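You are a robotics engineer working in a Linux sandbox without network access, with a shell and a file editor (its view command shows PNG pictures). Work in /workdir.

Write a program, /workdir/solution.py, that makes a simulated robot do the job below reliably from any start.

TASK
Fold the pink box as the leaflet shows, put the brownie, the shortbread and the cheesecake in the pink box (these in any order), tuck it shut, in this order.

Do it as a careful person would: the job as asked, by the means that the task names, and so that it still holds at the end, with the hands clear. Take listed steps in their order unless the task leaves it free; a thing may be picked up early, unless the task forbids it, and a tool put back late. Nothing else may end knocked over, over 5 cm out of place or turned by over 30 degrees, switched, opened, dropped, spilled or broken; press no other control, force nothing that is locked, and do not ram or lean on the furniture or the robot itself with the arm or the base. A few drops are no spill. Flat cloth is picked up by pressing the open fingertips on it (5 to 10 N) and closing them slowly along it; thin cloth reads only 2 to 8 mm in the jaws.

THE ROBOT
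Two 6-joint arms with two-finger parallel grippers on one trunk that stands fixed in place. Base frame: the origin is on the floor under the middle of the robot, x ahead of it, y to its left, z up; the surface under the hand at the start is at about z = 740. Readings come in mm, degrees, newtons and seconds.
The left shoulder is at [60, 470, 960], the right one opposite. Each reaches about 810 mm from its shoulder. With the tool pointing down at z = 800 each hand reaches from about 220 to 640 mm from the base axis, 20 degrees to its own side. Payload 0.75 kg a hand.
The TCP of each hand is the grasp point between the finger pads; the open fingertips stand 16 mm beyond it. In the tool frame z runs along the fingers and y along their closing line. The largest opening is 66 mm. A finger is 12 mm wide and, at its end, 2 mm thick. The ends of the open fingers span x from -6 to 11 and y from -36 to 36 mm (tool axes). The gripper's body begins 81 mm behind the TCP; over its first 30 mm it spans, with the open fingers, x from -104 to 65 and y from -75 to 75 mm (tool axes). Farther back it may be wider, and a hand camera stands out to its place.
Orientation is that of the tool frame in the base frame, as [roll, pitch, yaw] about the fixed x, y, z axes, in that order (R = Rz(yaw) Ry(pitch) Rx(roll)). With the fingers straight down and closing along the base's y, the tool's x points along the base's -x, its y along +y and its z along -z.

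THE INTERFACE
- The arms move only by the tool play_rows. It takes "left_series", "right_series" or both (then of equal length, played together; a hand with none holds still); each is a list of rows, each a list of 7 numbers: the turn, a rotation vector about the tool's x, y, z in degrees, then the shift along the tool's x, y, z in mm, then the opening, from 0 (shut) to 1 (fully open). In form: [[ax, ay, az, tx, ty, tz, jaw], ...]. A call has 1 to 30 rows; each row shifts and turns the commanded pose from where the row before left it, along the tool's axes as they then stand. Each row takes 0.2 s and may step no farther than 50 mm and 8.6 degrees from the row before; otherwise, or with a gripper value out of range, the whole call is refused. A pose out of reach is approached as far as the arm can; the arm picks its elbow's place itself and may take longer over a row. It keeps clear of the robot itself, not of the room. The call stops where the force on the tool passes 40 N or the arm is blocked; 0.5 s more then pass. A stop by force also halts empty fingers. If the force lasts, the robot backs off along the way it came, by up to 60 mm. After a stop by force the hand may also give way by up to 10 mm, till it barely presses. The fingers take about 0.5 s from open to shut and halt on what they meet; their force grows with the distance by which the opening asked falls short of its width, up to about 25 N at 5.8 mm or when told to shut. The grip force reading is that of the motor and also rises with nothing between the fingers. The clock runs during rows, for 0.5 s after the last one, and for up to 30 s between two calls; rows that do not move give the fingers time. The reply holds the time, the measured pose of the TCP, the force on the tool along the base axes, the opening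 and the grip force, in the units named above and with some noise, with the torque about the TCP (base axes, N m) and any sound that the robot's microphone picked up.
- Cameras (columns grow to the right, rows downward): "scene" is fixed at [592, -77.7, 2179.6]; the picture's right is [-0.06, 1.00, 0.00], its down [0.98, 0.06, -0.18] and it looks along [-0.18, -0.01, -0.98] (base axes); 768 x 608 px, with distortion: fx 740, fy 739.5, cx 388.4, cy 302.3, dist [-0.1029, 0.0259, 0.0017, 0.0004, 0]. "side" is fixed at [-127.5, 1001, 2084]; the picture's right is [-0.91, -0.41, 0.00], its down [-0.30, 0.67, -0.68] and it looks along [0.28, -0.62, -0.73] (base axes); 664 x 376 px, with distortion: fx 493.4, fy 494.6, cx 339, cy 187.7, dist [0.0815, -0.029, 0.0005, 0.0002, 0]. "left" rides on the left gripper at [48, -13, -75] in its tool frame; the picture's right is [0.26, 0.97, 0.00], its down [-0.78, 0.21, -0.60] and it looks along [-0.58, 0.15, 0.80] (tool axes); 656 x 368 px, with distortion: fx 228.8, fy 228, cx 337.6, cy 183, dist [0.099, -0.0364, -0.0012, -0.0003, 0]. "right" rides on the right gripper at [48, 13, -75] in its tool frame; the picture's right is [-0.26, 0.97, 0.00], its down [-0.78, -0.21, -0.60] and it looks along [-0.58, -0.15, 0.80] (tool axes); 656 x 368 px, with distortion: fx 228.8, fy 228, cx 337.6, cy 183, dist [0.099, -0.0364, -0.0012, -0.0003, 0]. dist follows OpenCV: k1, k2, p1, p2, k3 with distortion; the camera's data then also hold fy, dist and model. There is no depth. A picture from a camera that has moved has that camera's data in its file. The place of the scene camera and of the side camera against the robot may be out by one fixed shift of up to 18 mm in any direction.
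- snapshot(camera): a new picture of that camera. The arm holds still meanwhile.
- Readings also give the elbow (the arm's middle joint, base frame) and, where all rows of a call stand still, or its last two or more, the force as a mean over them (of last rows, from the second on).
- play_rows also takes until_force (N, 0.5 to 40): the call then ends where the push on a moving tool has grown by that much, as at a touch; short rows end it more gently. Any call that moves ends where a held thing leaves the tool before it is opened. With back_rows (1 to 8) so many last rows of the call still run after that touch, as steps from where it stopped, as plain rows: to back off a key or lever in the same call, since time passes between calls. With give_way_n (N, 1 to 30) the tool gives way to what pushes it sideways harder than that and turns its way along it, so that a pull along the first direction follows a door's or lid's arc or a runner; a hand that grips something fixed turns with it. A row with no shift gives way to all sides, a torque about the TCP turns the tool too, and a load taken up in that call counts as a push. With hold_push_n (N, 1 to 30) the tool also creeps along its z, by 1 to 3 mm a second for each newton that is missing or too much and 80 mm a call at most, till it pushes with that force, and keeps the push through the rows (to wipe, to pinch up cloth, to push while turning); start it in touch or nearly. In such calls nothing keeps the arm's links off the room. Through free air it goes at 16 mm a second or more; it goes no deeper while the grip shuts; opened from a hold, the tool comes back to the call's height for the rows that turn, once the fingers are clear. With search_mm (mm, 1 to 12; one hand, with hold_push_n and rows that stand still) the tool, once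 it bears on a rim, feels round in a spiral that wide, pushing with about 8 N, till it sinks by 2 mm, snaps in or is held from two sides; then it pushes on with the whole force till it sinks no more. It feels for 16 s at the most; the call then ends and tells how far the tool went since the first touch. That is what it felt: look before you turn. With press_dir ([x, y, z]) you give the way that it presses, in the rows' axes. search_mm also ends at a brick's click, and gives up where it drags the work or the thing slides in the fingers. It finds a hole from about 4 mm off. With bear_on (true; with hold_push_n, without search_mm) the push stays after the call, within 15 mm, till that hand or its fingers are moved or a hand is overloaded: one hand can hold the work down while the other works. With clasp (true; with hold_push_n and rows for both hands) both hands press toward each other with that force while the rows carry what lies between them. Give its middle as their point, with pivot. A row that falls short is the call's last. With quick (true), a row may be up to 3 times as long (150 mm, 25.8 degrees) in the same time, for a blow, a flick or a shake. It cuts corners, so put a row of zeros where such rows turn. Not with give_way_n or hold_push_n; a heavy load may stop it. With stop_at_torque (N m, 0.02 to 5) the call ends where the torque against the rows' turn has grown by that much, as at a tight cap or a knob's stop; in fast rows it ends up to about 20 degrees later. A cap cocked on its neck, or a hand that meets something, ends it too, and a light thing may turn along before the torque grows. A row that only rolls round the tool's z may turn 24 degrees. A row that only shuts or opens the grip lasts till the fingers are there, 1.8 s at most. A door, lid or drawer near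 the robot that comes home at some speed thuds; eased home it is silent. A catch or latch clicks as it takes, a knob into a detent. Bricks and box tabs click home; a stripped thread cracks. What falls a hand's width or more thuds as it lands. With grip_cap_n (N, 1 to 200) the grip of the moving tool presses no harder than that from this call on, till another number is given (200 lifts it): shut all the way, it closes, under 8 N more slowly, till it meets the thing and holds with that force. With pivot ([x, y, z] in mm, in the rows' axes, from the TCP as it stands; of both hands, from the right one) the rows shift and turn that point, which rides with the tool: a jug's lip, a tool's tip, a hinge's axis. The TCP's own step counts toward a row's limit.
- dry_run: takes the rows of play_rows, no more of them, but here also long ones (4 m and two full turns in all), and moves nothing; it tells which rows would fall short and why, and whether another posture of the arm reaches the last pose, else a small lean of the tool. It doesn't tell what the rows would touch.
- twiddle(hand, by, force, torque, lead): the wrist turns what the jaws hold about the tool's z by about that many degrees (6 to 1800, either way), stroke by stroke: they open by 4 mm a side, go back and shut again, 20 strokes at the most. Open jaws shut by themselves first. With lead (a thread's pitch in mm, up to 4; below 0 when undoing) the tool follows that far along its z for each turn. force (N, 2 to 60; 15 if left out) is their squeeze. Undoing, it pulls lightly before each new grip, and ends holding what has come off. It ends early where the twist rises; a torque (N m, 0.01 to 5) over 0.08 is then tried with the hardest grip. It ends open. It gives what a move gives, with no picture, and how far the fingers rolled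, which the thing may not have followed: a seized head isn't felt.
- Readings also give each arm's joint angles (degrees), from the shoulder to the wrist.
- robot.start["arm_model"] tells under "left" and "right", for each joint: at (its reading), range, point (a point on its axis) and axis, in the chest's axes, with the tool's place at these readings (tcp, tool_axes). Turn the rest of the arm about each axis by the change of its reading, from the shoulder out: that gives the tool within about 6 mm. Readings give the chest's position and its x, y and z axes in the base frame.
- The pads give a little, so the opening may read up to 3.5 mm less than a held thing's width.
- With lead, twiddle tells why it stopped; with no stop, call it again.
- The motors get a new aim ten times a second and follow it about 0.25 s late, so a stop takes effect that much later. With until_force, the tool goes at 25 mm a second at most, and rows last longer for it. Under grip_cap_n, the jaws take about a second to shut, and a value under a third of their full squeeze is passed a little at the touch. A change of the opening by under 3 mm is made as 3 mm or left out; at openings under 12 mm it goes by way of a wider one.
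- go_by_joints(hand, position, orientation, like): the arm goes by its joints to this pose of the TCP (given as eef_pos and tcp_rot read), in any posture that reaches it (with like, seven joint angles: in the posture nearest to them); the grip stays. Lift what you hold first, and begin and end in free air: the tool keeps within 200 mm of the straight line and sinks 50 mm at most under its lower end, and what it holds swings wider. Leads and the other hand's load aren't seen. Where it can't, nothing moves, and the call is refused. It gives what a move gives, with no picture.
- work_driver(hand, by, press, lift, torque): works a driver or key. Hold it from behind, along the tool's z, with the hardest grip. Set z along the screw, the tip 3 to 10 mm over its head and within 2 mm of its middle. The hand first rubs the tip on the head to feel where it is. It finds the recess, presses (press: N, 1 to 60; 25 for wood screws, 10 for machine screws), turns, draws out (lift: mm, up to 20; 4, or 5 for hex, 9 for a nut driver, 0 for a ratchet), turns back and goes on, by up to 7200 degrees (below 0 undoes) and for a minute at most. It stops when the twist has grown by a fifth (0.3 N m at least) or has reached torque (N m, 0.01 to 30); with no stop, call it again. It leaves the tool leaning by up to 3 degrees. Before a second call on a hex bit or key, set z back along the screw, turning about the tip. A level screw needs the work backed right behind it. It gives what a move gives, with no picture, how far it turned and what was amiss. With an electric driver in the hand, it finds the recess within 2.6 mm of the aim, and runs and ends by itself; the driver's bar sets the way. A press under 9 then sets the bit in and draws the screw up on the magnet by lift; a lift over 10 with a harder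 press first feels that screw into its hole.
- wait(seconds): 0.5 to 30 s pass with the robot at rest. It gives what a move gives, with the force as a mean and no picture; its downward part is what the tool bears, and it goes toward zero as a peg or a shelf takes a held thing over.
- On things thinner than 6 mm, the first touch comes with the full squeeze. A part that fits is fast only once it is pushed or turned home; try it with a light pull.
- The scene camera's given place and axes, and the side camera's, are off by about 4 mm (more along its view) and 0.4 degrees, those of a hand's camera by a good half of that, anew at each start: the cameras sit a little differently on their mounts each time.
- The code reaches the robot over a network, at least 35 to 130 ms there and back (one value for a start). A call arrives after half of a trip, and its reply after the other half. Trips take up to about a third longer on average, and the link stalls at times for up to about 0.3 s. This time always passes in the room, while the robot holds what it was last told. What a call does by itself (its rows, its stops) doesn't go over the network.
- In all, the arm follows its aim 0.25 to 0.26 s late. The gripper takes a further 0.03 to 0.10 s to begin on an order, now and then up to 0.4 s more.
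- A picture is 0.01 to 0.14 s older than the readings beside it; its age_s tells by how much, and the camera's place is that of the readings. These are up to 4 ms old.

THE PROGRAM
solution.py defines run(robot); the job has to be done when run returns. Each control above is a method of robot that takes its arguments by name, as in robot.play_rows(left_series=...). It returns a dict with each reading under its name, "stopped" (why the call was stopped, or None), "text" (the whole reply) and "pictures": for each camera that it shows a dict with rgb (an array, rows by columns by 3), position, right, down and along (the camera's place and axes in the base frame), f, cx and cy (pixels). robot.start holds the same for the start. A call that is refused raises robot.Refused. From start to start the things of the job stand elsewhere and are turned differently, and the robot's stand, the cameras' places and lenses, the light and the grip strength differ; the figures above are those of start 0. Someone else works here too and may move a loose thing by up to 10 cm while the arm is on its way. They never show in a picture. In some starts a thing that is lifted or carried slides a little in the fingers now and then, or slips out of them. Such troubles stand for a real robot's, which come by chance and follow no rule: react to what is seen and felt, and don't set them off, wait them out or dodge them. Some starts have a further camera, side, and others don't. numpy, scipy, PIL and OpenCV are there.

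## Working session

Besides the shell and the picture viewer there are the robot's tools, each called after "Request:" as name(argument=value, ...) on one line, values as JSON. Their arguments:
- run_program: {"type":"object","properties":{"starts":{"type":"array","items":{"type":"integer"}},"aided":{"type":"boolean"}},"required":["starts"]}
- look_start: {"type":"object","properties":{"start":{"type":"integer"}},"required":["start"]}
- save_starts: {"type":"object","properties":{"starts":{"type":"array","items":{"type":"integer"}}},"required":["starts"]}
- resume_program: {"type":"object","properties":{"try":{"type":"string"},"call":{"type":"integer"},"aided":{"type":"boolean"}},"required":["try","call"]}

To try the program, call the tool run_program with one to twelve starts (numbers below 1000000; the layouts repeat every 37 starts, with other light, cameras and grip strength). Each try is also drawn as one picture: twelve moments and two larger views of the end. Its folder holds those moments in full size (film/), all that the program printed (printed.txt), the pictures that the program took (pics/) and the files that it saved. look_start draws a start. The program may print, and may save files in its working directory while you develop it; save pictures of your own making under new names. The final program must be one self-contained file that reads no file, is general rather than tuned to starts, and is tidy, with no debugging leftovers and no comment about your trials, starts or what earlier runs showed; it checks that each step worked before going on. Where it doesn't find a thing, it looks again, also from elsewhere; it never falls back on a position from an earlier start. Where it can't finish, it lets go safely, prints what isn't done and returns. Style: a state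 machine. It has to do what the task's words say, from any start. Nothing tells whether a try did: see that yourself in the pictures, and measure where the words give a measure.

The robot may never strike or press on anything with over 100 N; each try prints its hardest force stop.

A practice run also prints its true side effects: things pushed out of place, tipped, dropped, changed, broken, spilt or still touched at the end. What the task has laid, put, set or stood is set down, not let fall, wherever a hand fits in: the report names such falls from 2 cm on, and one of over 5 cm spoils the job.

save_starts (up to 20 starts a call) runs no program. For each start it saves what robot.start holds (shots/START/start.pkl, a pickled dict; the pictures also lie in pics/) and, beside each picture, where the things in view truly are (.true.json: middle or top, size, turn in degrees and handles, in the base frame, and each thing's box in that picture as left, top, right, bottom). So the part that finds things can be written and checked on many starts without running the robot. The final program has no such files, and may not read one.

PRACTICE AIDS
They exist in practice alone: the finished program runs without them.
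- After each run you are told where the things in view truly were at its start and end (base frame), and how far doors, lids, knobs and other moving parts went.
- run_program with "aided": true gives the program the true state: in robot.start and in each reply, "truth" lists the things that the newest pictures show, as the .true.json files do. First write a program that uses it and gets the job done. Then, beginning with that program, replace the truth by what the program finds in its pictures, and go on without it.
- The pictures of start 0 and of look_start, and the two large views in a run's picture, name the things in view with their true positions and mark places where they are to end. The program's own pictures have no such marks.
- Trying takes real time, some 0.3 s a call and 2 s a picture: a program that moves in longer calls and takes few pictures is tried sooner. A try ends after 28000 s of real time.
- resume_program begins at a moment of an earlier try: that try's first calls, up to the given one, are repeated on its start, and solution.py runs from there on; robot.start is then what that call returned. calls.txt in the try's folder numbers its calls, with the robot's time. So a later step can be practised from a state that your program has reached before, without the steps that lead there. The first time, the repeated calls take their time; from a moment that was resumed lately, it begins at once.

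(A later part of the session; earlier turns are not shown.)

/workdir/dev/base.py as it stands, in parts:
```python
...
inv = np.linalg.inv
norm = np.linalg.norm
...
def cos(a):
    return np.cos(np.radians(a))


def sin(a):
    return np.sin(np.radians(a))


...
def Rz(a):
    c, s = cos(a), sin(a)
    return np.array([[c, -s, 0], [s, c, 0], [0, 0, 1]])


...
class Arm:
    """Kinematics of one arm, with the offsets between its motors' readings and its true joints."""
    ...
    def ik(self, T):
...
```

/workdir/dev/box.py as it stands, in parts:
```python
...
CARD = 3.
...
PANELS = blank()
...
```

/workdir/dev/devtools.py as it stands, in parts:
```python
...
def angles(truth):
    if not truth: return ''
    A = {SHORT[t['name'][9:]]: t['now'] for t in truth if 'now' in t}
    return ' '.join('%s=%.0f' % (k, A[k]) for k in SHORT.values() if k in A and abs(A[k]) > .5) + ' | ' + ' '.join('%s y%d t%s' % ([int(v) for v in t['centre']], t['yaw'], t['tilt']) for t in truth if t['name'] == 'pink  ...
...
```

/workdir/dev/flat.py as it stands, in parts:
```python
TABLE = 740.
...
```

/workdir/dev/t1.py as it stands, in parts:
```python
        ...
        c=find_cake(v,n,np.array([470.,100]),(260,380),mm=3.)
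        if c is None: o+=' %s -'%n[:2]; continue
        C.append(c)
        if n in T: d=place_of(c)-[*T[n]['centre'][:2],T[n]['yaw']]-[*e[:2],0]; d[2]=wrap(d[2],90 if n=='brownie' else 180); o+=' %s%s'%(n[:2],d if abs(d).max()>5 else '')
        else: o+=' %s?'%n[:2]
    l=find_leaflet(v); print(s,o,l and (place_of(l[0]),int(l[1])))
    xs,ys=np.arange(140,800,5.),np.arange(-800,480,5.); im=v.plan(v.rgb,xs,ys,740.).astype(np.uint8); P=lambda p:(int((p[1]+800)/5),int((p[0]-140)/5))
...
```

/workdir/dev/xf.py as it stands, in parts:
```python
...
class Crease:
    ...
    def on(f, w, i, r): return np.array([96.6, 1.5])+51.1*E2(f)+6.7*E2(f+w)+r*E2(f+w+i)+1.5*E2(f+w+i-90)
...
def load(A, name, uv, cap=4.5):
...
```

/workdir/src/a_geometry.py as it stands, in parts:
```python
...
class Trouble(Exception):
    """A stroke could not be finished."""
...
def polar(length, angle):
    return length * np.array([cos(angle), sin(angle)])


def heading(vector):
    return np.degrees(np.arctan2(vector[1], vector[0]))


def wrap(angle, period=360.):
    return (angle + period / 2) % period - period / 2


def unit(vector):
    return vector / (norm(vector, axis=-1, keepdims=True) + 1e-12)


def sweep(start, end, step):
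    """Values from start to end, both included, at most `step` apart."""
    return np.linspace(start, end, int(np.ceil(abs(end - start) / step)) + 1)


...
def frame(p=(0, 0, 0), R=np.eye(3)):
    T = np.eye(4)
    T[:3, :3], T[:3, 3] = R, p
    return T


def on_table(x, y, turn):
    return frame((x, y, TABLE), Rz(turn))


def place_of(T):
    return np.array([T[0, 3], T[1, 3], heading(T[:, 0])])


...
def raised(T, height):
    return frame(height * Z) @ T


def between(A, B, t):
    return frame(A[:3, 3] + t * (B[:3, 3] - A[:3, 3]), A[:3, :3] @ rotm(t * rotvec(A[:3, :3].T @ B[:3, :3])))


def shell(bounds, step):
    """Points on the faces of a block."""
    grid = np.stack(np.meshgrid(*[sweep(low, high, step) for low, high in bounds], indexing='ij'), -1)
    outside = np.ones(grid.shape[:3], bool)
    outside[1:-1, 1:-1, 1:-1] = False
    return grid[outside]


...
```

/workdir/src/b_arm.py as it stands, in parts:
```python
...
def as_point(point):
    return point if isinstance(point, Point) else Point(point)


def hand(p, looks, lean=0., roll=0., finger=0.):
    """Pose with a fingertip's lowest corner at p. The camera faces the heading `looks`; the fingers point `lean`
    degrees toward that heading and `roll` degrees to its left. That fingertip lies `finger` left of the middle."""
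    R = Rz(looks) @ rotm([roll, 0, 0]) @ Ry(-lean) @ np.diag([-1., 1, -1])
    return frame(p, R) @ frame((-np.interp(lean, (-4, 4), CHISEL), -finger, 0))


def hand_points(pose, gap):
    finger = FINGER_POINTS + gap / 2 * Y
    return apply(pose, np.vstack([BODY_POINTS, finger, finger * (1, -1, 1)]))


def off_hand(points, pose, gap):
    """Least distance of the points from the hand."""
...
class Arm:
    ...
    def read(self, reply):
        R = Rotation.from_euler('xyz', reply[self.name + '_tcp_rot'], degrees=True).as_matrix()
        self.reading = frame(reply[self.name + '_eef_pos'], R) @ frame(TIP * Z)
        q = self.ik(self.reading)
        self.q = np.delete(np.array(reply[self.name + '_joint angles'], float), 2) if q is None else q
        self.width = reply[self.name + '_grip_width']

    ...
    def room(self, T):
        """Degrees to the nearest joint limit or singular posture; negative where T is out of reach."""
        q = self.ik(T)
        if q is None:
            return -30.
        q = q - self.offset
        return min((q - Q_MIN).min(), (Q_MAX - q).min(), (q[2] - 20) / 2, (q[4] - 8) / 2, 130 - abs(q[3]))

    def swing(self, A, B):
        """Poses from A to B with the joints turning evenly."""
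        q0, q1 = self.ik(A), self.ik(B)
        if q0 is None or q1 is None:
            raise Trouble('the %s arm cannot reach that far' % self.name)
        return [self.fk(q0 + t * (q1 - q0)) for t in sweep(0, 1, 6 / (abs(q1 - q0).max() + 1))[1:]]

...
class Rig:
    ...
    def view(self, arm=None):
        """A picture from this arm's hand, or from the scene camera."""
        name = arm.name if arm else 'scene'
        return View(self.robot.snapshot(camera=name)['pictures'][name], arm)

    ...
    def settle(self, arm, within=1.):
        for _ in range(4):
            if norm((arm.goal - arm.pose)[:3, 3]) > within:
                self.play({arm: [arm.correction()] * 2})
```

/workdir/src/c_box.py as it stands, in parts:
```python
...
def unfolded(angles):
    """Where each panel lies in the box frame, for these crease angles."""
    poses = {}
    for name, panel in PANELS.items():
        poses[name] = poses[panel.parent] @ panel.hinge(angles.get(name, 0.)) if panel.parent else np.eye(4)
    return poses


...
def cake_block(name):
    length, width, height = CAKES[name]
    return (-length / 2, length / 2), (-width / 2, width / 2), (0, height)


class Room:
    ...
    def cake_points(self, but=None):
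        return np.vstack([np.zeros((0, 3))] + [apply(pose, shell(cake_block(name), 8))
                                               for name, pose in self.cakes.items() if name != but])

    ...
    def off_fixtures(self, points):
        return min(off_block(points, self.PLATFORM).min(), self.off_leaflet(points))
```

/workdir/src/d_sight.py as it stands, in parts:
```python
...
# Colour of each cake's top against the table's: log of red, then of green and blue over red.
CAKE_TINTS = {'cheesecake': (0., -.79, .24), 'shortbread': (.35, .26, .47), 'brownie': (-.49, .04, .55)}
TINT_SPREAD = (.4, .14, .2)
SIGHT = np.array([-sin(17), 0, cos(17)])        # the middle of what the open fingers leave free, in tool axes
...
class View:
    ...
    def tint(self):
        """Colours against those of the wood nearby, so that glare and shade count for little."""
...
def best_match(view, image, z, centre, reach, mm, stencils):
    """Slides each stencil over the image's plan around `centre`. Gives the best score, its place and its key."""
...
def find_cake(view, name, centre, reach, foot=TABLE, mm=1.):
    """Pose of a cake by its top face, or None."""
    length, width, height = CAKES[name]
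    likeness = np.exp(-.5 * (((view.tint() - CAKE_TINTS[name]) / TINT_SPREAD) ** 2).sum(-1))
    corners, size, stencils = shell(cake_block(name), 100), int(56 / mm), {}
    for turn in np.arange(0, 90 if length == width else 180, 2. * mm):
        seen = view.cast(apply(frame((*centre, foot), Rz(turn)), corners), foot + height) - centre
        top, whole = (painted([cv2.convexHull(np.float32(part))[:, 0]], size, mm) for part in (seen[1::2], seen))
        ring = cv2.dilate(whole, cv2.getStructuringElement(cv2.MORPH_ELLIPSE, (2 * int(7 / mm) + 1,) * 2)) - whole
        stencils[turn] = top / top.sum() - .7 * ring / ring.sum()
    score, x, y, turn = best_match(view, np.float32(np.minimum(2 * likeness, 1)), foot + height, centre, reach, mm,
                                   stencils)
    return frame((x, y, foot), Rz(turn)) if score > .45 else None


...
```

View /workdir/pics/t.png

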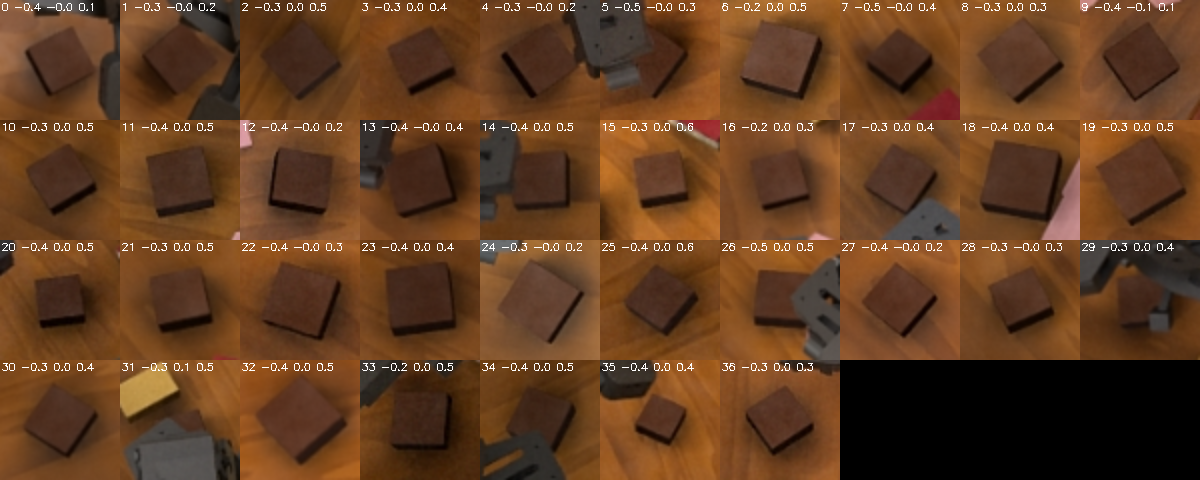

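```bash
cd /workdir; python3 - <<'E'
s=open('src/d_sight.py').read()
s=s.replace("""CAKE_TINTS = {'cheesecake': (0., -.79, .24), 'shortbread': (.35, .26, .47), 'brownie': (-.49, .04, .55)}
TINT_SPREAD = (.4, .14, .2)""","""CAKE_TINTS = {'cheesecake': (.05, -.8, .16), 'shortbread': (.42, .23, .36), 'brownie': (-.35, .02, .4)}
TINT_SPREAD = np.array([.25, .09, .22])""")
s=s.replace("""    likeness = np.exp(-.5 * (((view.tint() - CAKE_TINTS[name]) / TINT_SPREAD) ** 2).sum(-1))
""","""    tint, own = view.tint() / TINT_SPREAD, CAKE_TINTS[name] / TINT_SPREAD
    share = np.clip(tint @ own / (own @ own), 0, 1.3)
    likeness = np.minimum(share, 1) * np.exp(-(norm(tint - share[..., None] * own, axis=-1) / 2) ** 4)
""")
s=s.replace("top / top.sum() - .7 * ring / ring.sum()","top / top.sum() - ring / ring.sum()")
s=s.replace("""    score, x, y, turn = best_match(view, np.float32(np.minimum(2 * likeness, 1)), foot + height, centre, reach, mm,
                                   stencils)
    return frame((x, y, foot), Rz(turn)) if score > .45 else None""","""    score, x, y, turn = best_match(view, np.float32(likeness), foot + height, centre, reach, mm, stencils)
    view.score = score
    return frame((x, y, foot), Rz(turn)) if score > .3 else None""")
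open('src/d_sight.py','w').write(s)
s=open('dev/t1.py').read()
s=s.replace("o+=' %s%s'%(n[:2],d if abs(d).max()>5 else '')","o+=' %s%d%s'%(n[:2],v.score*100,d if abs(d).max()>9 else '')").replace("o+=' %s -'%n[:2]","o+=' %s -%d'%(n[:2],v.score*100)").replace("print(s,o,l and (place_of(l[0]),int(l[1])))","print(s,o[o.index(']')+1:],end=' |')")
open('dev/t1.py','w').write(s)
E
python3 dev/t1.py
```

```text
0  ch73 sh58 br -29 |1  ch76 sh82 br41 |2  ch62 sh -25 br62[-1.  2. 10.] |3  ch74 sh83 br59 |4  ch78 sh85 br36 |5  ch75 sh51 br46[-16.  -9. -12.] |6  ch74 sh79 br61 |7  ch77 sh76 br67[ 2. 13.  1.] |8  ch73 sh89 br51[ 4. 10. -1.] |9  ch46 sh -24 br -21 |10  ch66 sh39 br59 |11  ch64 sh82 br65 |12  ch66 sh59 br47 |13  ch70 sh89 br66 |14  ch75 sh89 br62 |15  ch73 sh84 br68 |16  ch75 sh82 br43 |17  ch76 sh -10 br64 |18  ch79 sh85 br75 |19  ch74 sh87 br65 |20  ch74 sh77 br68[ 0.  3. 11.] |21  ch75 sh86 br56 |22  ch78 sh75 br54 |23  ch77 sh81 br69 |24  ch40[ -3. -11. -58.] sh86 br36[12. -8. 30.] |25  ch -19 sh84 br61[ 3.  2. 13.] |26  ch79 sh78 br66 |27  ch76 sh84 br45 |28  ch77 sh88 br59[-1.  3. 15.] |29  ch75 sh83 br52[ -8.   8. -25.] |30  ch35[ 16.  12. -59.] sh81 br54 |31  ch73 sh80 br36[16. 17. 18.] |32  ch76 sh86 br56[  0.   3. -12.] |33  ch39[ -3. -15. -87.] sh37[ 6. -6. 22.] br61 |34  ch76 sh -28 br68 |35  ch74 sh86 br63 |36  ch76 sh83 br54 |0.43284082412719727
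```

```bash
cd /workdir/src
cat > f_motion.py <<'E'


# ------------------------------------------------------------------------------------------------ doing a stroke
# A stroke is a function that moves the hands through `do`, in the frame of the thing worked on. It is first
# given a Rehearsal, which only checks reach and clearance, and then a Performance.
class Rehearsal:
    """Finds how much room a stroke leaves, in mm or the like, with its thing at `place`."""

    def __init__(self, rig, room, place, cake=None):
        self.left, self.right = rig.arms
        self.room, self.angles, self.place = room, room.angles, place
        self.cakes = room.cake_points(but=cake)
        self.margin, self.arms, self.last, self.clicks = np.inf, [], {}, 0

    def move(self, arm, way, **_):
        if arm not in self.arms:
            self.arms.append(arm)
        for point in map(as_point, way):
            gap = self.last[arm].gap if point.gap is None else point.gap
            self.last[arm] = Point(point.pose, gap)
            pose = self.place @ point.pose
            self.margin = min(self.margin, 3 * arm.room(pose))
            if self.margin > -20:
                points = hand_points(pose, gap)
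                low = points[points[:, 2] < TABLE + 4, 0]
                self.margin = min(self.margin, self.room.off_fixtures(points), off_hand(self.cakes, pose, gap) + 6,
                                  low.min(initial=np.inf) - self.room.table_from + 15)

    def together(self, ways, **_):
        for arm, way in ways.items():
            self.move(arm, way)

    def reach(self, arm, point):
        self.move(arm, [point])

    def slide(self, arm, to):
        self.place = to
        self.move(arm, [self.last[arm]])

    def wait(self, seconds):
        pass

    def width(self, arm, expected):
        return expected


class Performance:
    """Carries a stroke out on the thing at `place`."""

    def __init__(self, rig, room, place):
        self.rig, self.room, self.angles, self.place = rig, room, room.angles, place
        self.left, self.right = rig.arms
        self.wait = rig.wait

    @property
    def clicks(self):
        return self.rig.clicks

    def placed(self, point):
        pose, gap, force = as_point(point)
        return Point(self.place @ pose, gap, self.place[:3, :3] @ force)

    def move(self, arm, way, **options):
        self.together({arm: way}, **options)

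    def together(self, ways, **options):
        self.rig.move({arm: [self.placed(point) for point in way] for arm, way in ways.items()}, **options)

    def reach(self, arm, point):
        """Goes through free air to the point, and takes up what the soft joints miss it by."""
        travel(self.rig, self.room, arm, self.placed(point))
        self.rig.settle(arm)

    def slide(self, arm, to):
        """Slides the box, which the hand has hold of, over the table."""
        grip, hold, press = inv(self.place) @ arm.goal, inv(arm.pose) @ self.place, arm.aim.point.force
        aim = to
        for _ in range(3):
            pull = .4 * norm(press) * unit(((to - self.place) @ grip)[:3, 3])
            self.rig.move({arm: [Point(aim @ grip, None, press + pull)]}, step=14, turn=2.5, rest=1)
            self.room.box = self.place = on_table(*place_of(arm.pose @ hold))
            miss = place_of(inv(self.place) @ to)
            if norm(miss[:2]) < 5 and abs(miss[2]) < 1.5:
                break
            aim = to @ inv(self.place) @ aim
        self.rig.move({arm: [Point(self.place @ grip, None, press)]}, step=8)

    def width(self, arm, expected):
        return arm.width


def obstacles(rig, room, arm):
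    other = rig.left if arm is rig.right else rig.right
    card = room.card()
    return np.vstack([card[card[:, 2] > TABLE + 6], room.cake_points(), hand_points(other.goal, other.width)])


def clearance(room, things, pose, gap):
    points = hand_points(pose, gap)
    return min(off_hand(things, pose, gap), room.off_fixtures(points), points[:, 2].min() - TABLE)


def travel(rig, room, arm, point):
    """Takes the empty hand to a point by the lowest way that keeps it clear of everything."""
    things, (start, start_gap, _), (end, gap, _) = obstacles(rig, room, arm), arm.aim.point, point

    def away(pose, height, back):
        """Straight ways out of a pose: back along the fingers, then up."""
        way = [pose @ frame(-back * Z)]
        way.append(raised(way[0], max(0, TABLE + height - way[0][2, 3])))
        while arm.room(way[1]) < 1 and norm(way[1][:3, 3] - arm.shoulder) > 350:
            way[1] = frame(10 * unit(arm.shoulder - way[1][:3, 3])) @ way[1]
        return way

    def worst(corners, gaps):
        """Least clearance along a way; near its ends only what they have themselves is asked for."""
        least = np.inf
        for A, B, opening in zip(corners, corners[1:], gaps):
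            for t in sweep(0, 1, 20 / (norm((B - A)[:3, 3]) + 20))[1:]:
                pose = between(A, B, t)
                near = min(own + .4 * norm((pose - T)[:3, 3]) for T, own in ends)
                least = min(least, 3 * arm.room(pose), clearance(room, things, pose, opening) + max(0, 25 - near))
        return least

    ends = [(start, clearance(room, things, start, start_gap)), (end, clearance(room, things, end, gap))]
    ways = []
    for height, back in product((0, 60, 110, 170, 250, 330), (0, 45)):
        out, into = away(start, height, back), away(end, height, back)[::-1]
        if arm.ik(out[1]) is not None and arm.ik(into[0]) is not None:
            way = out + arm.swing(out[1], into[0]) + [into[1], end]
            gaps = [start_gap] * 2 + [gap] * (len(way) - 2)
            ways.append((worst([start] + way, gaps), way, gaps))
            if ways[-1][0] > min(22, 3 * arm.room(start) - 1, 3 * arm.room(end) - 1):
                break
    if not ways or max(way[0] for way in ways) < -3:
        raise Trouble('the %s hand has no free way' % arm.name)
    _, way, gaps = max(ways, key=lambda way: way[0])
    points = [Point(pose, opening) for pose, opening, before in zip(way, gaps, [start] + way)
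              if not np.allclose(pose, before)]
    slow = [Point(between(points[-2].pose if len(points) > 1 else start, end, t), gap) for t in (.5, .8)]
    rig.move({arm: points[:-1] + slow + [point]}, rest=1)
E
cat > g_strokes.py <<'E'


# ------------------------------------------------------------------------------------------------ the strokes
HINGE = np.array([0, CARD / 2])
FIRM = 200                                      # a grip without a cap


def sprung(angle):
    """Where a crease comes to rest after it was held at this angle."""
    return .62 * angle - 4


def chain(*links):
    """The point that lies at the end of these (length, angle) links from a crease."""
    return HINGE + sum(polar(*link) for link in links)


def outer_face(angle):
    return polar(CARD / 2, angle - 90)


class Section:
    """Hand poses in an upright plane across a panel's crease, with the jaws closing in that plane.

    Points and forces are (outward, up) from the foot of the crease. `side` picks the way that the camera faces,
    and the fingers point `lean` degrees that way."""

    def __init__(self, name, along, side, lean=0.):
        panel = PANELS[name]
        self.origin = panel.pivot * (1, 1, 0) + along * abs(panel.out[[1, 0, 2]])
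        self.out, self.side, self.lean = panel.out, side, lean

    def at(self, point, tilt, gap, finger=0., force=(0, 0)):
        """The hand's top leans outward by `tilt`. The fingertip at `point` is `finger` outward of the middle."""
        pose = hand(self.origin + point[0] * self.out + point[1] * Z, heading(-self.out) - 90 * self.side,
                    self.lean, tilt * self.side, -finger * self.side)
        return Point(pose, gap, force[0] * self.out + force[1] * Z)

    def outer(self, point, tilt, gap, force=(0, 0)):
        return self.at(point, tilt, gap, gap / 2, force)

    def inner(self, point, tilt, gap, force=(0, 0)):
        return self.at(point, tilt, gap, -gap / 2, force)


def across_card(angles, name, spot, down, flip, slant):
    """Hand pose with the fingertips on both faces of a panel, at `spot` of the blank and pointing along `down`."""
    z, y = Rz(slant) @ np.r_[down, 0.], flip * Z
    return unfolded(angles)[name] @ frame((*spot, CARD / 2), np.stack([np.cross(y, z), y, z], 1)) @ frame(-4 * X)


def pinch(do, arm, at):
    """Pinches card. `at(lift, gap)` is the hand drawn back by `lift` from the pinch."""
    do.reach(arm, at(32, 30))
    do.move(arm, [at(0, 30), at(0, 0)], step=10, rest=2, grip=FIRM)
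    if do.width(arm, CARD) < .8:
        raise Trouble('the %s hand missed the card' % arm.name)


def let_go(do, arm, at):
    do.move(arm, [at(0, 0), at(0, 28), at(0, 28), at(0, 28), at(45, 28)], step=12)


def on_wall(do, name, along, side, lean):
    """A pinch from above on a standing wall."""
    cut, angle = Section(name, along, side, lean), do.angles[name]
    inset = (-3.3, 0) if name == 'front' else (0, 0)
    return lambda lift, gap: cut.at(chain((27 + lift, angle)) + inset, 90 - angle, gap)


def pin(do, arm, pose, gap, force):
    do.reach(arm, Point(raised(pose, 12), gap))
    do.move(arm, [raised(pose, 1), Point(pose, gap, -force * Z)], step=4)


def unpin(do, arm, pose):
    do.move(arm, [pose, raised(pose, 7), raised(pose, 14)], step=7)


def drag(do, spot, looks, lean, to):
    """Slides the blank under the open fingertips."""
    pose = hand((*spot, CARD), looks, lean)
    pin(do, do.right, pose, WIDE, 9)
    do.slide(do.right, to)
    unpin(do, do.right, pose)


def carry(do, name, along, side, lean, to):
    """Slides the box by one of its walls."""
    arm, at = do.left if name == 'front' else do.right, on_wall(do, name, along, side, lean)
    pinch(do, arm, at)
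    do.slide(arm, to)
    let_go(do, arm, at)


def prise(do, name, along, side, lean):
    """Lifts a flat panel's edge: one finger pins the card behind the crease, the other bears on the cut edge,
    and the hand rocks back over the first."""
    arm, cut = do.right, Section(name, along, side, lean)
    width = INNER if name == 'inner' else PANELS[name].width
    span, press, top = min(62, width + 9), 20, 44

    def pinning(tilt, gap, force=(0, 0), lift=0):
        return cut.at((width - span - 3, CARD + lift), tilt, gap, -span / 2, force)

    do.reach(arm, cut.outer((width + 8, 12), 6, span))
    do.move(arm, [cut.outer((width + 8, 1), 6, span), cut.outer((width + 8, 0), 6, span, (0, -3)),
                  cut.outer((width - 3, 0), 6, span, (-3, -3)), pinning(3.3, span, (-3, -6)),
                  pinning(3.3, span, (-3, -press))], step=4)
    do.move(arm, [pinning(tilt, 0, (-6, -press)) for tilt in [3.3] * 3 + list(sweep(3, -.75, .25))], grip=12)
    gap = max(0, do.width(arm, width) - 10)
    for tilt in sweep(-20, -top, 8):
        do.move(arm, [pinning(tilt, gap, (-6, -press))], turn=4, grip=12)
    do.wait(6)
    do.move(arm, [pinning(-top, gap, (0, -6)), pinning(-top, WIDE, (0, -3)), pinning(-top, WIDE, (0, -3)),
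                  pinning(-top, WIDE, lift=6), pinning(-top / 2, WIDE, lift=50)], step=12)


def scoop(do, name, along, side, lean, top):
    """Slips a finger under a lifted edge, pinches the panel and bends it over to `top`."""
    arm, cut, span = do.right, Section(name, along, side, lean), 44
    if name == 'inner':
        start, lag = max(10, sum(do.angles[part] for part in ('front', 'rim', 'inner'))), 5
    else:
        start = do.angles[name]
        lag = np.interp(start, (8, 14, 25), (25, 15, 0))          # a low panel stays slanted in the pinch
    entry = np.interp(start, (45, 75), (75, 85))

    def edge(angle):
        if name != 'inner':
            return chain((PANELS[name].width, angle))
        front = np.interp(angle, (start, top - lag), (0, 6))
        return chain((WALL, front), (RIM, (angle + front) / 2), (INNER, angle)) - (WALL + RIM, 0)

    lip = edge(start) + outer_face(start)
    depth = min(24, (lip[1] - min(2.5, lip[1] / 3)) / sin(entry))
    inside, z = lip - polar(depth, entry) + (-4, .5)
    graze = (0, -1.5 if z < 1 else 0)

    def under(out, gap, lift=0., force=(0, 0)):
        return cut.outer((out, z + lift), 90 - entry, gap, force)

    def holding(angle, gap=0, lift=0):
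        return cut.at(edge(angle - lag) - polar(depth, angle) + (0, lift), 90 - angle, gap)

    do.reach(arm, under(lip[0] + 12, span, 12))
    do.move(arm, [under(lip[0] + 12, span, .5), under(lip[0] + 10, span, 0, graze), under(inside, span, 0, graze)],
            step=4)
    do.move(arm, [under(inside, gap) for gap in sweep(span - 4, 20, 4)], step=10, grip=FIRM)
    do.move(arm, [Point(between(under(inside, 20).pose, holding(entry).pose, t), max(0, 20 - 30 * t))
                  for t in sweep(.125, 1, .125)], step=10, rest=2)
    if do.width(arm, CARD) < .8:
        raise Trouble('the %s slipped out of the pinch' % name)
    do.move(arm, [holding(angle) for angle in sweep(entry, top, 5)], step=10)
    do.wait(10)
    rest = sprung(top - lag) + lag - (8 if name == 'inner' else 0)
    do.move(arm, [holding(angle) for angle in sweep(top - 7, rest, 7)]
            + [holding(rest, 26), holding(rest, 26), holding(rest, 26, 45)], step=14)


def flatten(do, name, along, side, lean):
    """Lays a standing wing nearly flat on the lid, so that it springs back no farther than upright."""
    arm, cut, press = do.right, Section(name, along, side, lean), 20

    def pinning(tilt, gap, force=press, lift=0):
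        return cut.inner((-49, CARD + lift), -tilt, gap, (0, -force))

    way = [pinning(*step) for step in ((12, 65), (20, 62), (26, 57), (30, 48), (30, 40), (30, 32), (30, 25), (30, 22))]
    do.reach(arm, pinning(3, WIDE, 0, 14))
    do.move(arm, [pinning(3, WIDE, 0, 1), pinning(3, WIDE)], step=4, grip=FIRM)
    do.move(arm, way, turn=3, rest=3)
    do.wait(10)
    do.move(arm, way[-2:1:-1] + [pinning(20, WIDE), pinning(12, WIDE, 0), pinning(12, WIDE, 0, 10),
                                 pinning(12, WIDE, 0, 55)], step=12)


def turn_ear(do, name, flip, slant, top):
    """Pinches an ear from above and swings it in to `top`."""
    u, v = PANELS[name].out[0], PANELS[PANELS[name].parent].out[1]

    def holding(angle, lift=0, gap=0):
        spot = (u * 137, v * (123 + lift))
        return Point(across_card({**do.angles, name: angle}, name, spot, (0, -v), flip, slant), gap)

    pinch(do, do.right, partial(holding, do.angles[name]))
    do.move(do.right, [holding(angle) for angle in sweep(do.angles[name], top, 6)], step=12)
    do.wait(10)
    do.move(do.right, [holding(angle) for angle in sweep(top - 7, sprung(top), 7)], step=14)
    let_go(do, do.right, partial(holding, sprung(top)))


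def steadied(do, stroke, along):
    """Does a stroke with the right hand while the left one holds the front wall."""
    at = on_wall(do, 'front', along, -1, 10)
    pinch(do, do.left, at)
    stroke(do)
    let_go(do, do.left, at)


def lift_front(do):
    """Lifts the front wall off the table by the standing inner wall."""
    cut = Section('front', 68, -1, 8)
    start, bend, top, rest = do.angles['front'], do.angles['rim'] + do.angles['inner'], 50, 23

    def holding(front, inner, lift=0, gap=0, force=(0, 0)):
        return cut.at(chain((WALL + RIM, front), (INNER - 22 + lift, inner)), 90 - inner, gap, 0, force)

    pinch(do, do.left, partial(holding, start, start + bend))
    do.move(do.left, [holding(front, np.interp(front, (start, top), (start + bend, 102)), force=polar(3, front + 90))
                      for front in sweep(start, top, 5)], step=10)
    do.wait(4)
    let_go(do, do.left, partial(holding, rest, rest + bend))
    return rest


def lock_front(do):
    """Raises the front wall, rolls the inner wall over it and presses the tabs into their slots."""
    left, right, cut = do.left, do.right, Section('front', 68, -1, 10)

    def under(front, force=0):
        return cut.outer(chain((46, front)) + outer_face(front), 38, WIDE, polar(force, front + 90))

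    def astride(inner, outer, force=(0, 0)):
        across = np.subtract(outer, inner)
        return cut.outer(outer, -heading(across), norm(across), force)

    def squeezing(gap, lift=0):
        return Section('front', 66, -1, 24).at((-3.1, 28 + lift), 0, gap)

    def on_rim(z, force=0, u=105):
        return Point(hand((u, -45, z), 270, 0, 54), 0, -force * Z)

    base = hand((-39, -30, CARD), -6, 24)
    pin(do, right, base, 33, 20)
    if do.angles['front'] < 60:
        front = do.angles['front'] if do.angles['front'] > 18 else lift_front(do)
        beside = polar(58, front) + (12, -16)
        beside[1] = max(1, beside[1])
        do.reach(left, cut.outer(beside + (15, 15), 38, WIDE))
        do.move(left, [cut.outer(beside + (6, 0), 38, WIDE), under(front - 8)]
                + [under(angle, 3) for angle in sweep(front - 3, 89, 4)], step=8)
    else:
        do.reach(left, cut.outer((14, 56), 38, WIDE))
        do.move(left, [cut.outer((10, 46), 38, WIDE), under(89, 3)], step=6)
    do.move(left, [astride((-32.6, 78), (.9, 48), (-3, 0))], step=8, rest=2)
    do.move(left, [astride((-34.6, 58), (.9, 44), (-3, -3))], step=5, turn=3)
    do.move(left, [astride((-32.6, 40), (1.4, 38), (-2, -6))], step=4, turn=3)
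    do.move(left, [astride((-25, 28), (1.9, 28), (-1, -6))], step=2, rest=3)
    do.wait(5)
    do.move(left, [cut.at((-3.1, 30), 0, 0, 0, (0, -4))], step=3, rest=6)
    for _ in range(5):
        if do.width(left, 8) > 8.4:
            do.wait(4)
    if not 5 < do.width(left, 8) < 12:
        do.move(left, [cut.at((-3.1, 30), 0, WIDE), cut.at((-20, 100), 20, WIDE)], step=8, rest=2)
        raise Trouble('the inner wall did not roll over')
    do.move(left, [cut.at((-3.1, 30), 0, 18), squeezing(18), squeezing(0)], turn=3, rest=10)
    unpin(do, right, base)
    do.move(right, [raised(base, 95)])
    do.reach(right, on_rim(105, u=20))
    do.move(right, [on_rim(80, u=90)])
    do.reach(right, on_rim(70))
    do.move(right, [on_rim(60), on_rim(57, 10)], step=3, rest=3)
    clicks = do.clicks
    for _ in range(4):
        if do.clicks < clicks + 2:
            do.move(right, [on_rim(52, 28)], step=3, rest=4)
            for grip in (FIRM, 12, 8, 5, 3):                      # the lighter the pinch, the farther the wall sinks
                do.move(left, [squeezing(0)], rest=15, grip=grip)
            do.move(right, [on_rim(51, 33)], step=3, rest=8)
    do.move(left, [squeezing(WIDE)], rest=3)
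    if do.clicks < clicks + 2:
        do.wait(6)
    do.move(left, [squeezing(WIDE, 60)], step=12)
    do.move(right, [on_rim(54), on_rim(62), on_rim(80)], step=4)


def lid_point(back, lid, along=LID):
    """A point of the lid's outer face, in a section across the back wall's crease."""
    return chain((WALL, back), (along, back + lid)) + outer_face(back + lid)


def lift_lid(do):
    """Lifts the flat lid by a wing, so that a finger can get under it."""
    def holding(back, lift=0, gap=0, force=0):
        pose = across_card({**do.angles, 'back': back, 'lid': 0}, 'near wing', (-250, 108 + lift), (0, -1), -1, 22)
        return Point(pose, gap, force * np.array([sin(back) - 2 * cos(back), 0, 2 * sin(back) + cos(back)]))

    pinch(do, do.right, partial(holding, do.angles['back'] + .8 * do.angles['lid']))
    do.move(do.right, [holding(back, force=1) for back in sweep(do.angles['back'], 45, 3)], step=14)
    do.wait(8)
    do.move(do.right, [holding(back) for back in sweep(45, 14, 4)], step=14)
    let_go(do, do.right, partial(holding, 14))


def raise_back(do):
    """Pushes the lid and the back wall up from below, a little past upright."""
    cut, start = Section('back', 0, 1, -8), do.angles['back'] + .8 * do.angles['lid']

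    def under(back, away=(0, 0)):
        out, up = lid_point(back, 0) - polar(20, max(45, back))
        return cut.outer(np.add((out, max(4, up)), away), 45, WIDE)

    do.reach(do.right, under(start, (46, 8)))
    do.move(do.right, [under(start, (40, 0)), under(start)], step=10)
    do.move(do.right, [under(back) for back in sweep(start, 96, 3)], step=14)
    do.wait(10)
    do.move(do.right, [under(back) for back in sweep(92, 36, 4)] + [under(36, (50, -15))], step=14)


def front_stick(point, force=(0, 0), tilt=45):
    """The shut left hand, reaching in over the front wall."""
    return Section('front', 0, -1, 10).at(point, tilt, 0, 2, force)


def brace_front(do):
    do.reach(do.left, front_stick((12, 30)))
    do.move(do.left, [front_stick((3.4, 28))], step=4)


def unbrace_front(do):
    do.move(do.left, [front_stick((14, 32)), front_stick((68, 70))], step=10)


def bend_lid(do):
    """Brings the lid nearly down once, so that it stays bent over."""
    cut, start = Section('back', 0, 1, -8), do.angles['back'] + .8 * do.angles['lid']

    def behind(back, lid, away=(0, 0)):
        tilt = np.interp(lid, (40, 80), (46, 40))
        return cut.at(lid_point(back, lid) - polar(25, max(116 - tilt, back + lid)) + away, tilt, 0, -2)

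    brace_front(do)
    do.reach(do.right, behind(start, 0, (40, 0)))
    do.move(do.right, [behind(back, 0) for back in sweep(start - 2, 88, 3)], step=12)
    do.move(do.right, [behind(88, lid) for lid in sweep(0, 60, 2)], step=10)
    unbrace_front(do)
    do.move(do.right, [behind(88, lid) for lid in sweep(60, 82, 2)], step=10)
    do.wait(10)
    do.move(do.right, [behind(88, lid) for lid in sweep(80, 0, 3)] + [behind(88, 0, (35, 10))], step=12)


def tuck(do):
    """The right hand sits astride the back corner and brings the lid down; the left one folds the flap inside."""
    left, right, cut = do.left, do.right, Section('back', 0, 1, -8)
    flap, top = do.angles['flap'], 112

    def astride(lid, away=(0, 0)):
        low, along = np.array([CARD / 2, 43.]), polar(1, 90 + lid)
        to_hinge = low - lid_point(90, lid, 0)
        high = (to_hinge @ along + np.sqrt((to_hinge @ along) ** 2 - to_hinge @ to_hinge + WIDE ** 2)) * along
        push = (-2 * (lid > 58), 0)
        return cut.outer(low + away, min(50, 180 - heading(high - to_hinge)), WIDE, push)

    def on_flap(lid, bend, away=(0, 0)):
        out, up = chain((WALL, 90), (LID, 90 + lid), (25, 90 + lid + bend)) + outer_face(90 + lid + bend)
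        return front_stick(np.add((-out - 2 * 96.6, up), away), (-.06 * (bend - flap) * (not any(away)), 0))

    brace_front(do)
    do.reach(right, astride(0, (85, 0)))
    do.move(right, [astride(0, (30, 0))], step=8)
    do.move(right, [astride(0)] + [astride(lid) for lid in sweep(44, 58, 2)], step=6)
    unbrace_front(do)
    do.move(right, [astride(lid) for lid in sweep(58, 71, 1)], step=6)
    do.move(left, [on_flap(71, flap, (45, 15))], step=20)
    do.move(left, [on_flap(71, flap, (10, 8))], step=10, rest=2)
    do.move(left, [on_flap(71, bend) for bend in sweep(flap, top, 5)], step=4, rest=2)
    for lids in (sweep(73, 77, 1), sweep(78, 82, 1)):
        do.together({left: [on_flap(lid, top) for lid in lids], right: [astride(lid) for lid in lids]}, step=10)
    do.move(left, [on_flap(82, top, away) for away in ((8, 0), (30, 10), (60, 50))], step=5)
    do.move(right, [astride(82, away)._replace(force=(0, 0, 0)) for away in ((10, 15), (40, 70))], step=8)


def press_lid(do):
    """Presses the lid down level with the rim."""
    def at(z):
        return front_stick((-25, z), tilt=20)

    do.reach(do.left, at(90))
    do.move(do.left, [at(70), at(51)], step=4, rest=10)
    do.move(do.left, [at(60), at(95)], step=6)
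E
grep -n "def __getattr__" -A3 /workdir/dev/devtools.py | head -5; grep -rn -i "broke" /workdir/runs/07*/printed.txt | head -3; cut -c1-200 /workdir/runs/074_start23/printed.txt | tail -9; cat /workdir/runs/074_start23/calls.txt | tail -25 | cut -c1-150
```

```text
10:    def __getattr__(s, name):
11-        f = getattr(s._r, name)
12-        def call(**kw):
13-            r = f(**kw); s.n += 1
CHECKPOINT l call 441
cheesecake w 35.5 3.7; w 35.5; [-39.1 -32.8  14. ]
   !! 457 ['stopped in row 7 (left hand): the held thing left the tool; the commanded pose is now the measured one']
shortbread w 33.3 1.9;    !! 459 ['stopped in row 3 (left hand): the held thing left the tool; the commanded pose is now the measured one']
w 33.0; [-44.8  39.3  12. ]
   !! 469 ['stopped in row 7 (left hand): the held thing left the tool; the commanded pose is now the measured one']
brownie w 43.7 3.3; w 43.7; [22.5  2.1 14. ]
loaded [-342.1  128.3] w 65.9 F [-0. -1. -1.] 29.4 [-2.4, 56.2, 89.2, 91.6, 0.0, 90.4]  [368, 46, 741] y-179 t0;
CHECKPOINT k call 476
452 1243.9 s play_rows
453 1244.9 s play_rows
454 1245.8 s play_rows
455 1246.8 s play_rows
456 1248.3 s play_rows
457 1253.6 s play_rows
458 1254.9 s play_rows
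459 1256.5 s play_rows
460 1262.7 s play_rows
461 1264.3 s play_rows
462 1267.0 s play_rows
463 1267.1 s snapshot
464 1270.9 s play_rows
465 1271.9 s play_rows
466 1272.9 s play_rows
467 1273.8 s play_rows
468 1275.2 s play_rows
469 1278.3 s play_rows
470 1279.1 s play_rows
471 1284.1 s play_rows
472 1285.7 s play_rows
473 1288.5 s play_rows
474 1288.5 s snapshot
475 1290.5 s play_rows
476 1290.6 s snapshot
```

```bash
cd /workdir; cat > dev/g6.py <<'E'
import json,pickle
for f in ('a_geometry','b_arm','c_box','d_sight'): exec(open(f'/workdir/src/{f}.py').read())
st=pickle.load(open('shots/0/start.pkl','rb')); L,R=Arm('left',st),Arm('right',st)
for s in range(37):
    T={t['name']:t for t in json.load(open(f'shots/{s}/pics/000_scene.true.json'))['things']}; out=[]
    for n in CAKES:
        t=T[n]; C=on_table(*t['centre'][:2],t['yaw']); own=shell(cake_block(n),5); opts=[]
        for A,turn,skew,lean,roll,along in product((L,R),(0,90,180,270) if n=='brownie' else (0,180),(0,10,-10,20,-20,30,-30),(0,15,30,40,46,-15,-30,-38),(0,8,-8,15,-15),(0,10,-10,18,-18)):
            opts.append((abs(lean)+2*abs(skew)+4*abs(roll)+1.5*abs(along)+200*(A is R),A,turn,skew,lean,roll,along))
        opts.sort(key=lambda o:o[0]); best=None
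        for c,A,turn,skew,lean,roll,along in opts:
            p=Rz(turn)@(along*X+Rz(skew)@X*10*sin(lean))+(2+33*abs(sin(roll)))*Z
            G=hand(p,turn+skew,lean,roll); P=C@G
            if min(A.room(P),A.room(raised(P,30)))>1.5 and hand_points(P,66)[:len(BODY_POINTS),2].min()>748 and min(off_hand(own,raised(G,h),66) for h in (0,10,20))>3: best=(A.name[0],'sk',skew,'l',lean,'r',roll,'al',along); break
        if best is None or c>30: out.append('%s(%d,%d) %d %s'%(n[:2],*t['centre'][:2],wrap(t['yaw']-heading(C[:3,3]-L.shoulder),180),best))
    if out: print(s,*out)
E
time python3 dev/g6.py
```

```text
3 ch(572,-79) 14 ('r', 'sk', 0, 'l', 0, 'r', 15, 'al', 0)
4 sh(480,-10) 57 ('l', 'sk', 0, 'l', -38, 'r', 0, 'al', 0)
5 ch(648,286) 88 ('l', 'sk', 0, 'l', 0, 'r', 8, 'al', 0)
6 ch(626,87) 84 ('l', 'sk', -30, 'l', -30, 'r', 15, 'al', -10)
9 ch(639,284) 84 ('l', 'sk', 0, 'l', 0, 'r', 8, 'al', 0)
10 ch(503,-15) 46 ('l', 'sk', 0, 'l', -38, 'r', 0, 'al', 0)
11 br(599,27) 61 ('l', 'sk', 0, 'l', -38, 'r', 0, 'al', 10)
13 sh(652,140) -67 ('l', 'sk', 10, 'l', -30, 'r', -15, 'al', 0)
15 ch(659,113) -47 ('l', 'sk', 20, 'l', 46, 'r', 0, 'al', 0)
16 ch(615,99) 86 ('l', 'sk', -20, 'l', 30, 'r', -15, 'al', 0)
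17 ch(616,141) -78 ('l', 'sk', 0, 'l', 0, 'r', 15, 'al', 0)
28 sh(572,90) -82 ('l', 'sk', 0, 'l', 0, 'r', -15, 'al', 0)
29 ch(463,9) -86 ('l', 'sk', 0, 'l', 0, 'r', 8, 'al', 0)
32 br(652,94) 62 ('l', 'sk', 0, 'l', 46, 'r', 0, 'al', -10)
35 ch(593,102) 57 ('l', 'sk', -10, 'l', -30, 'r', 0, 'al', 0)
real	0m2.150s
user	0m2.292s
sys	0m0.044s
```

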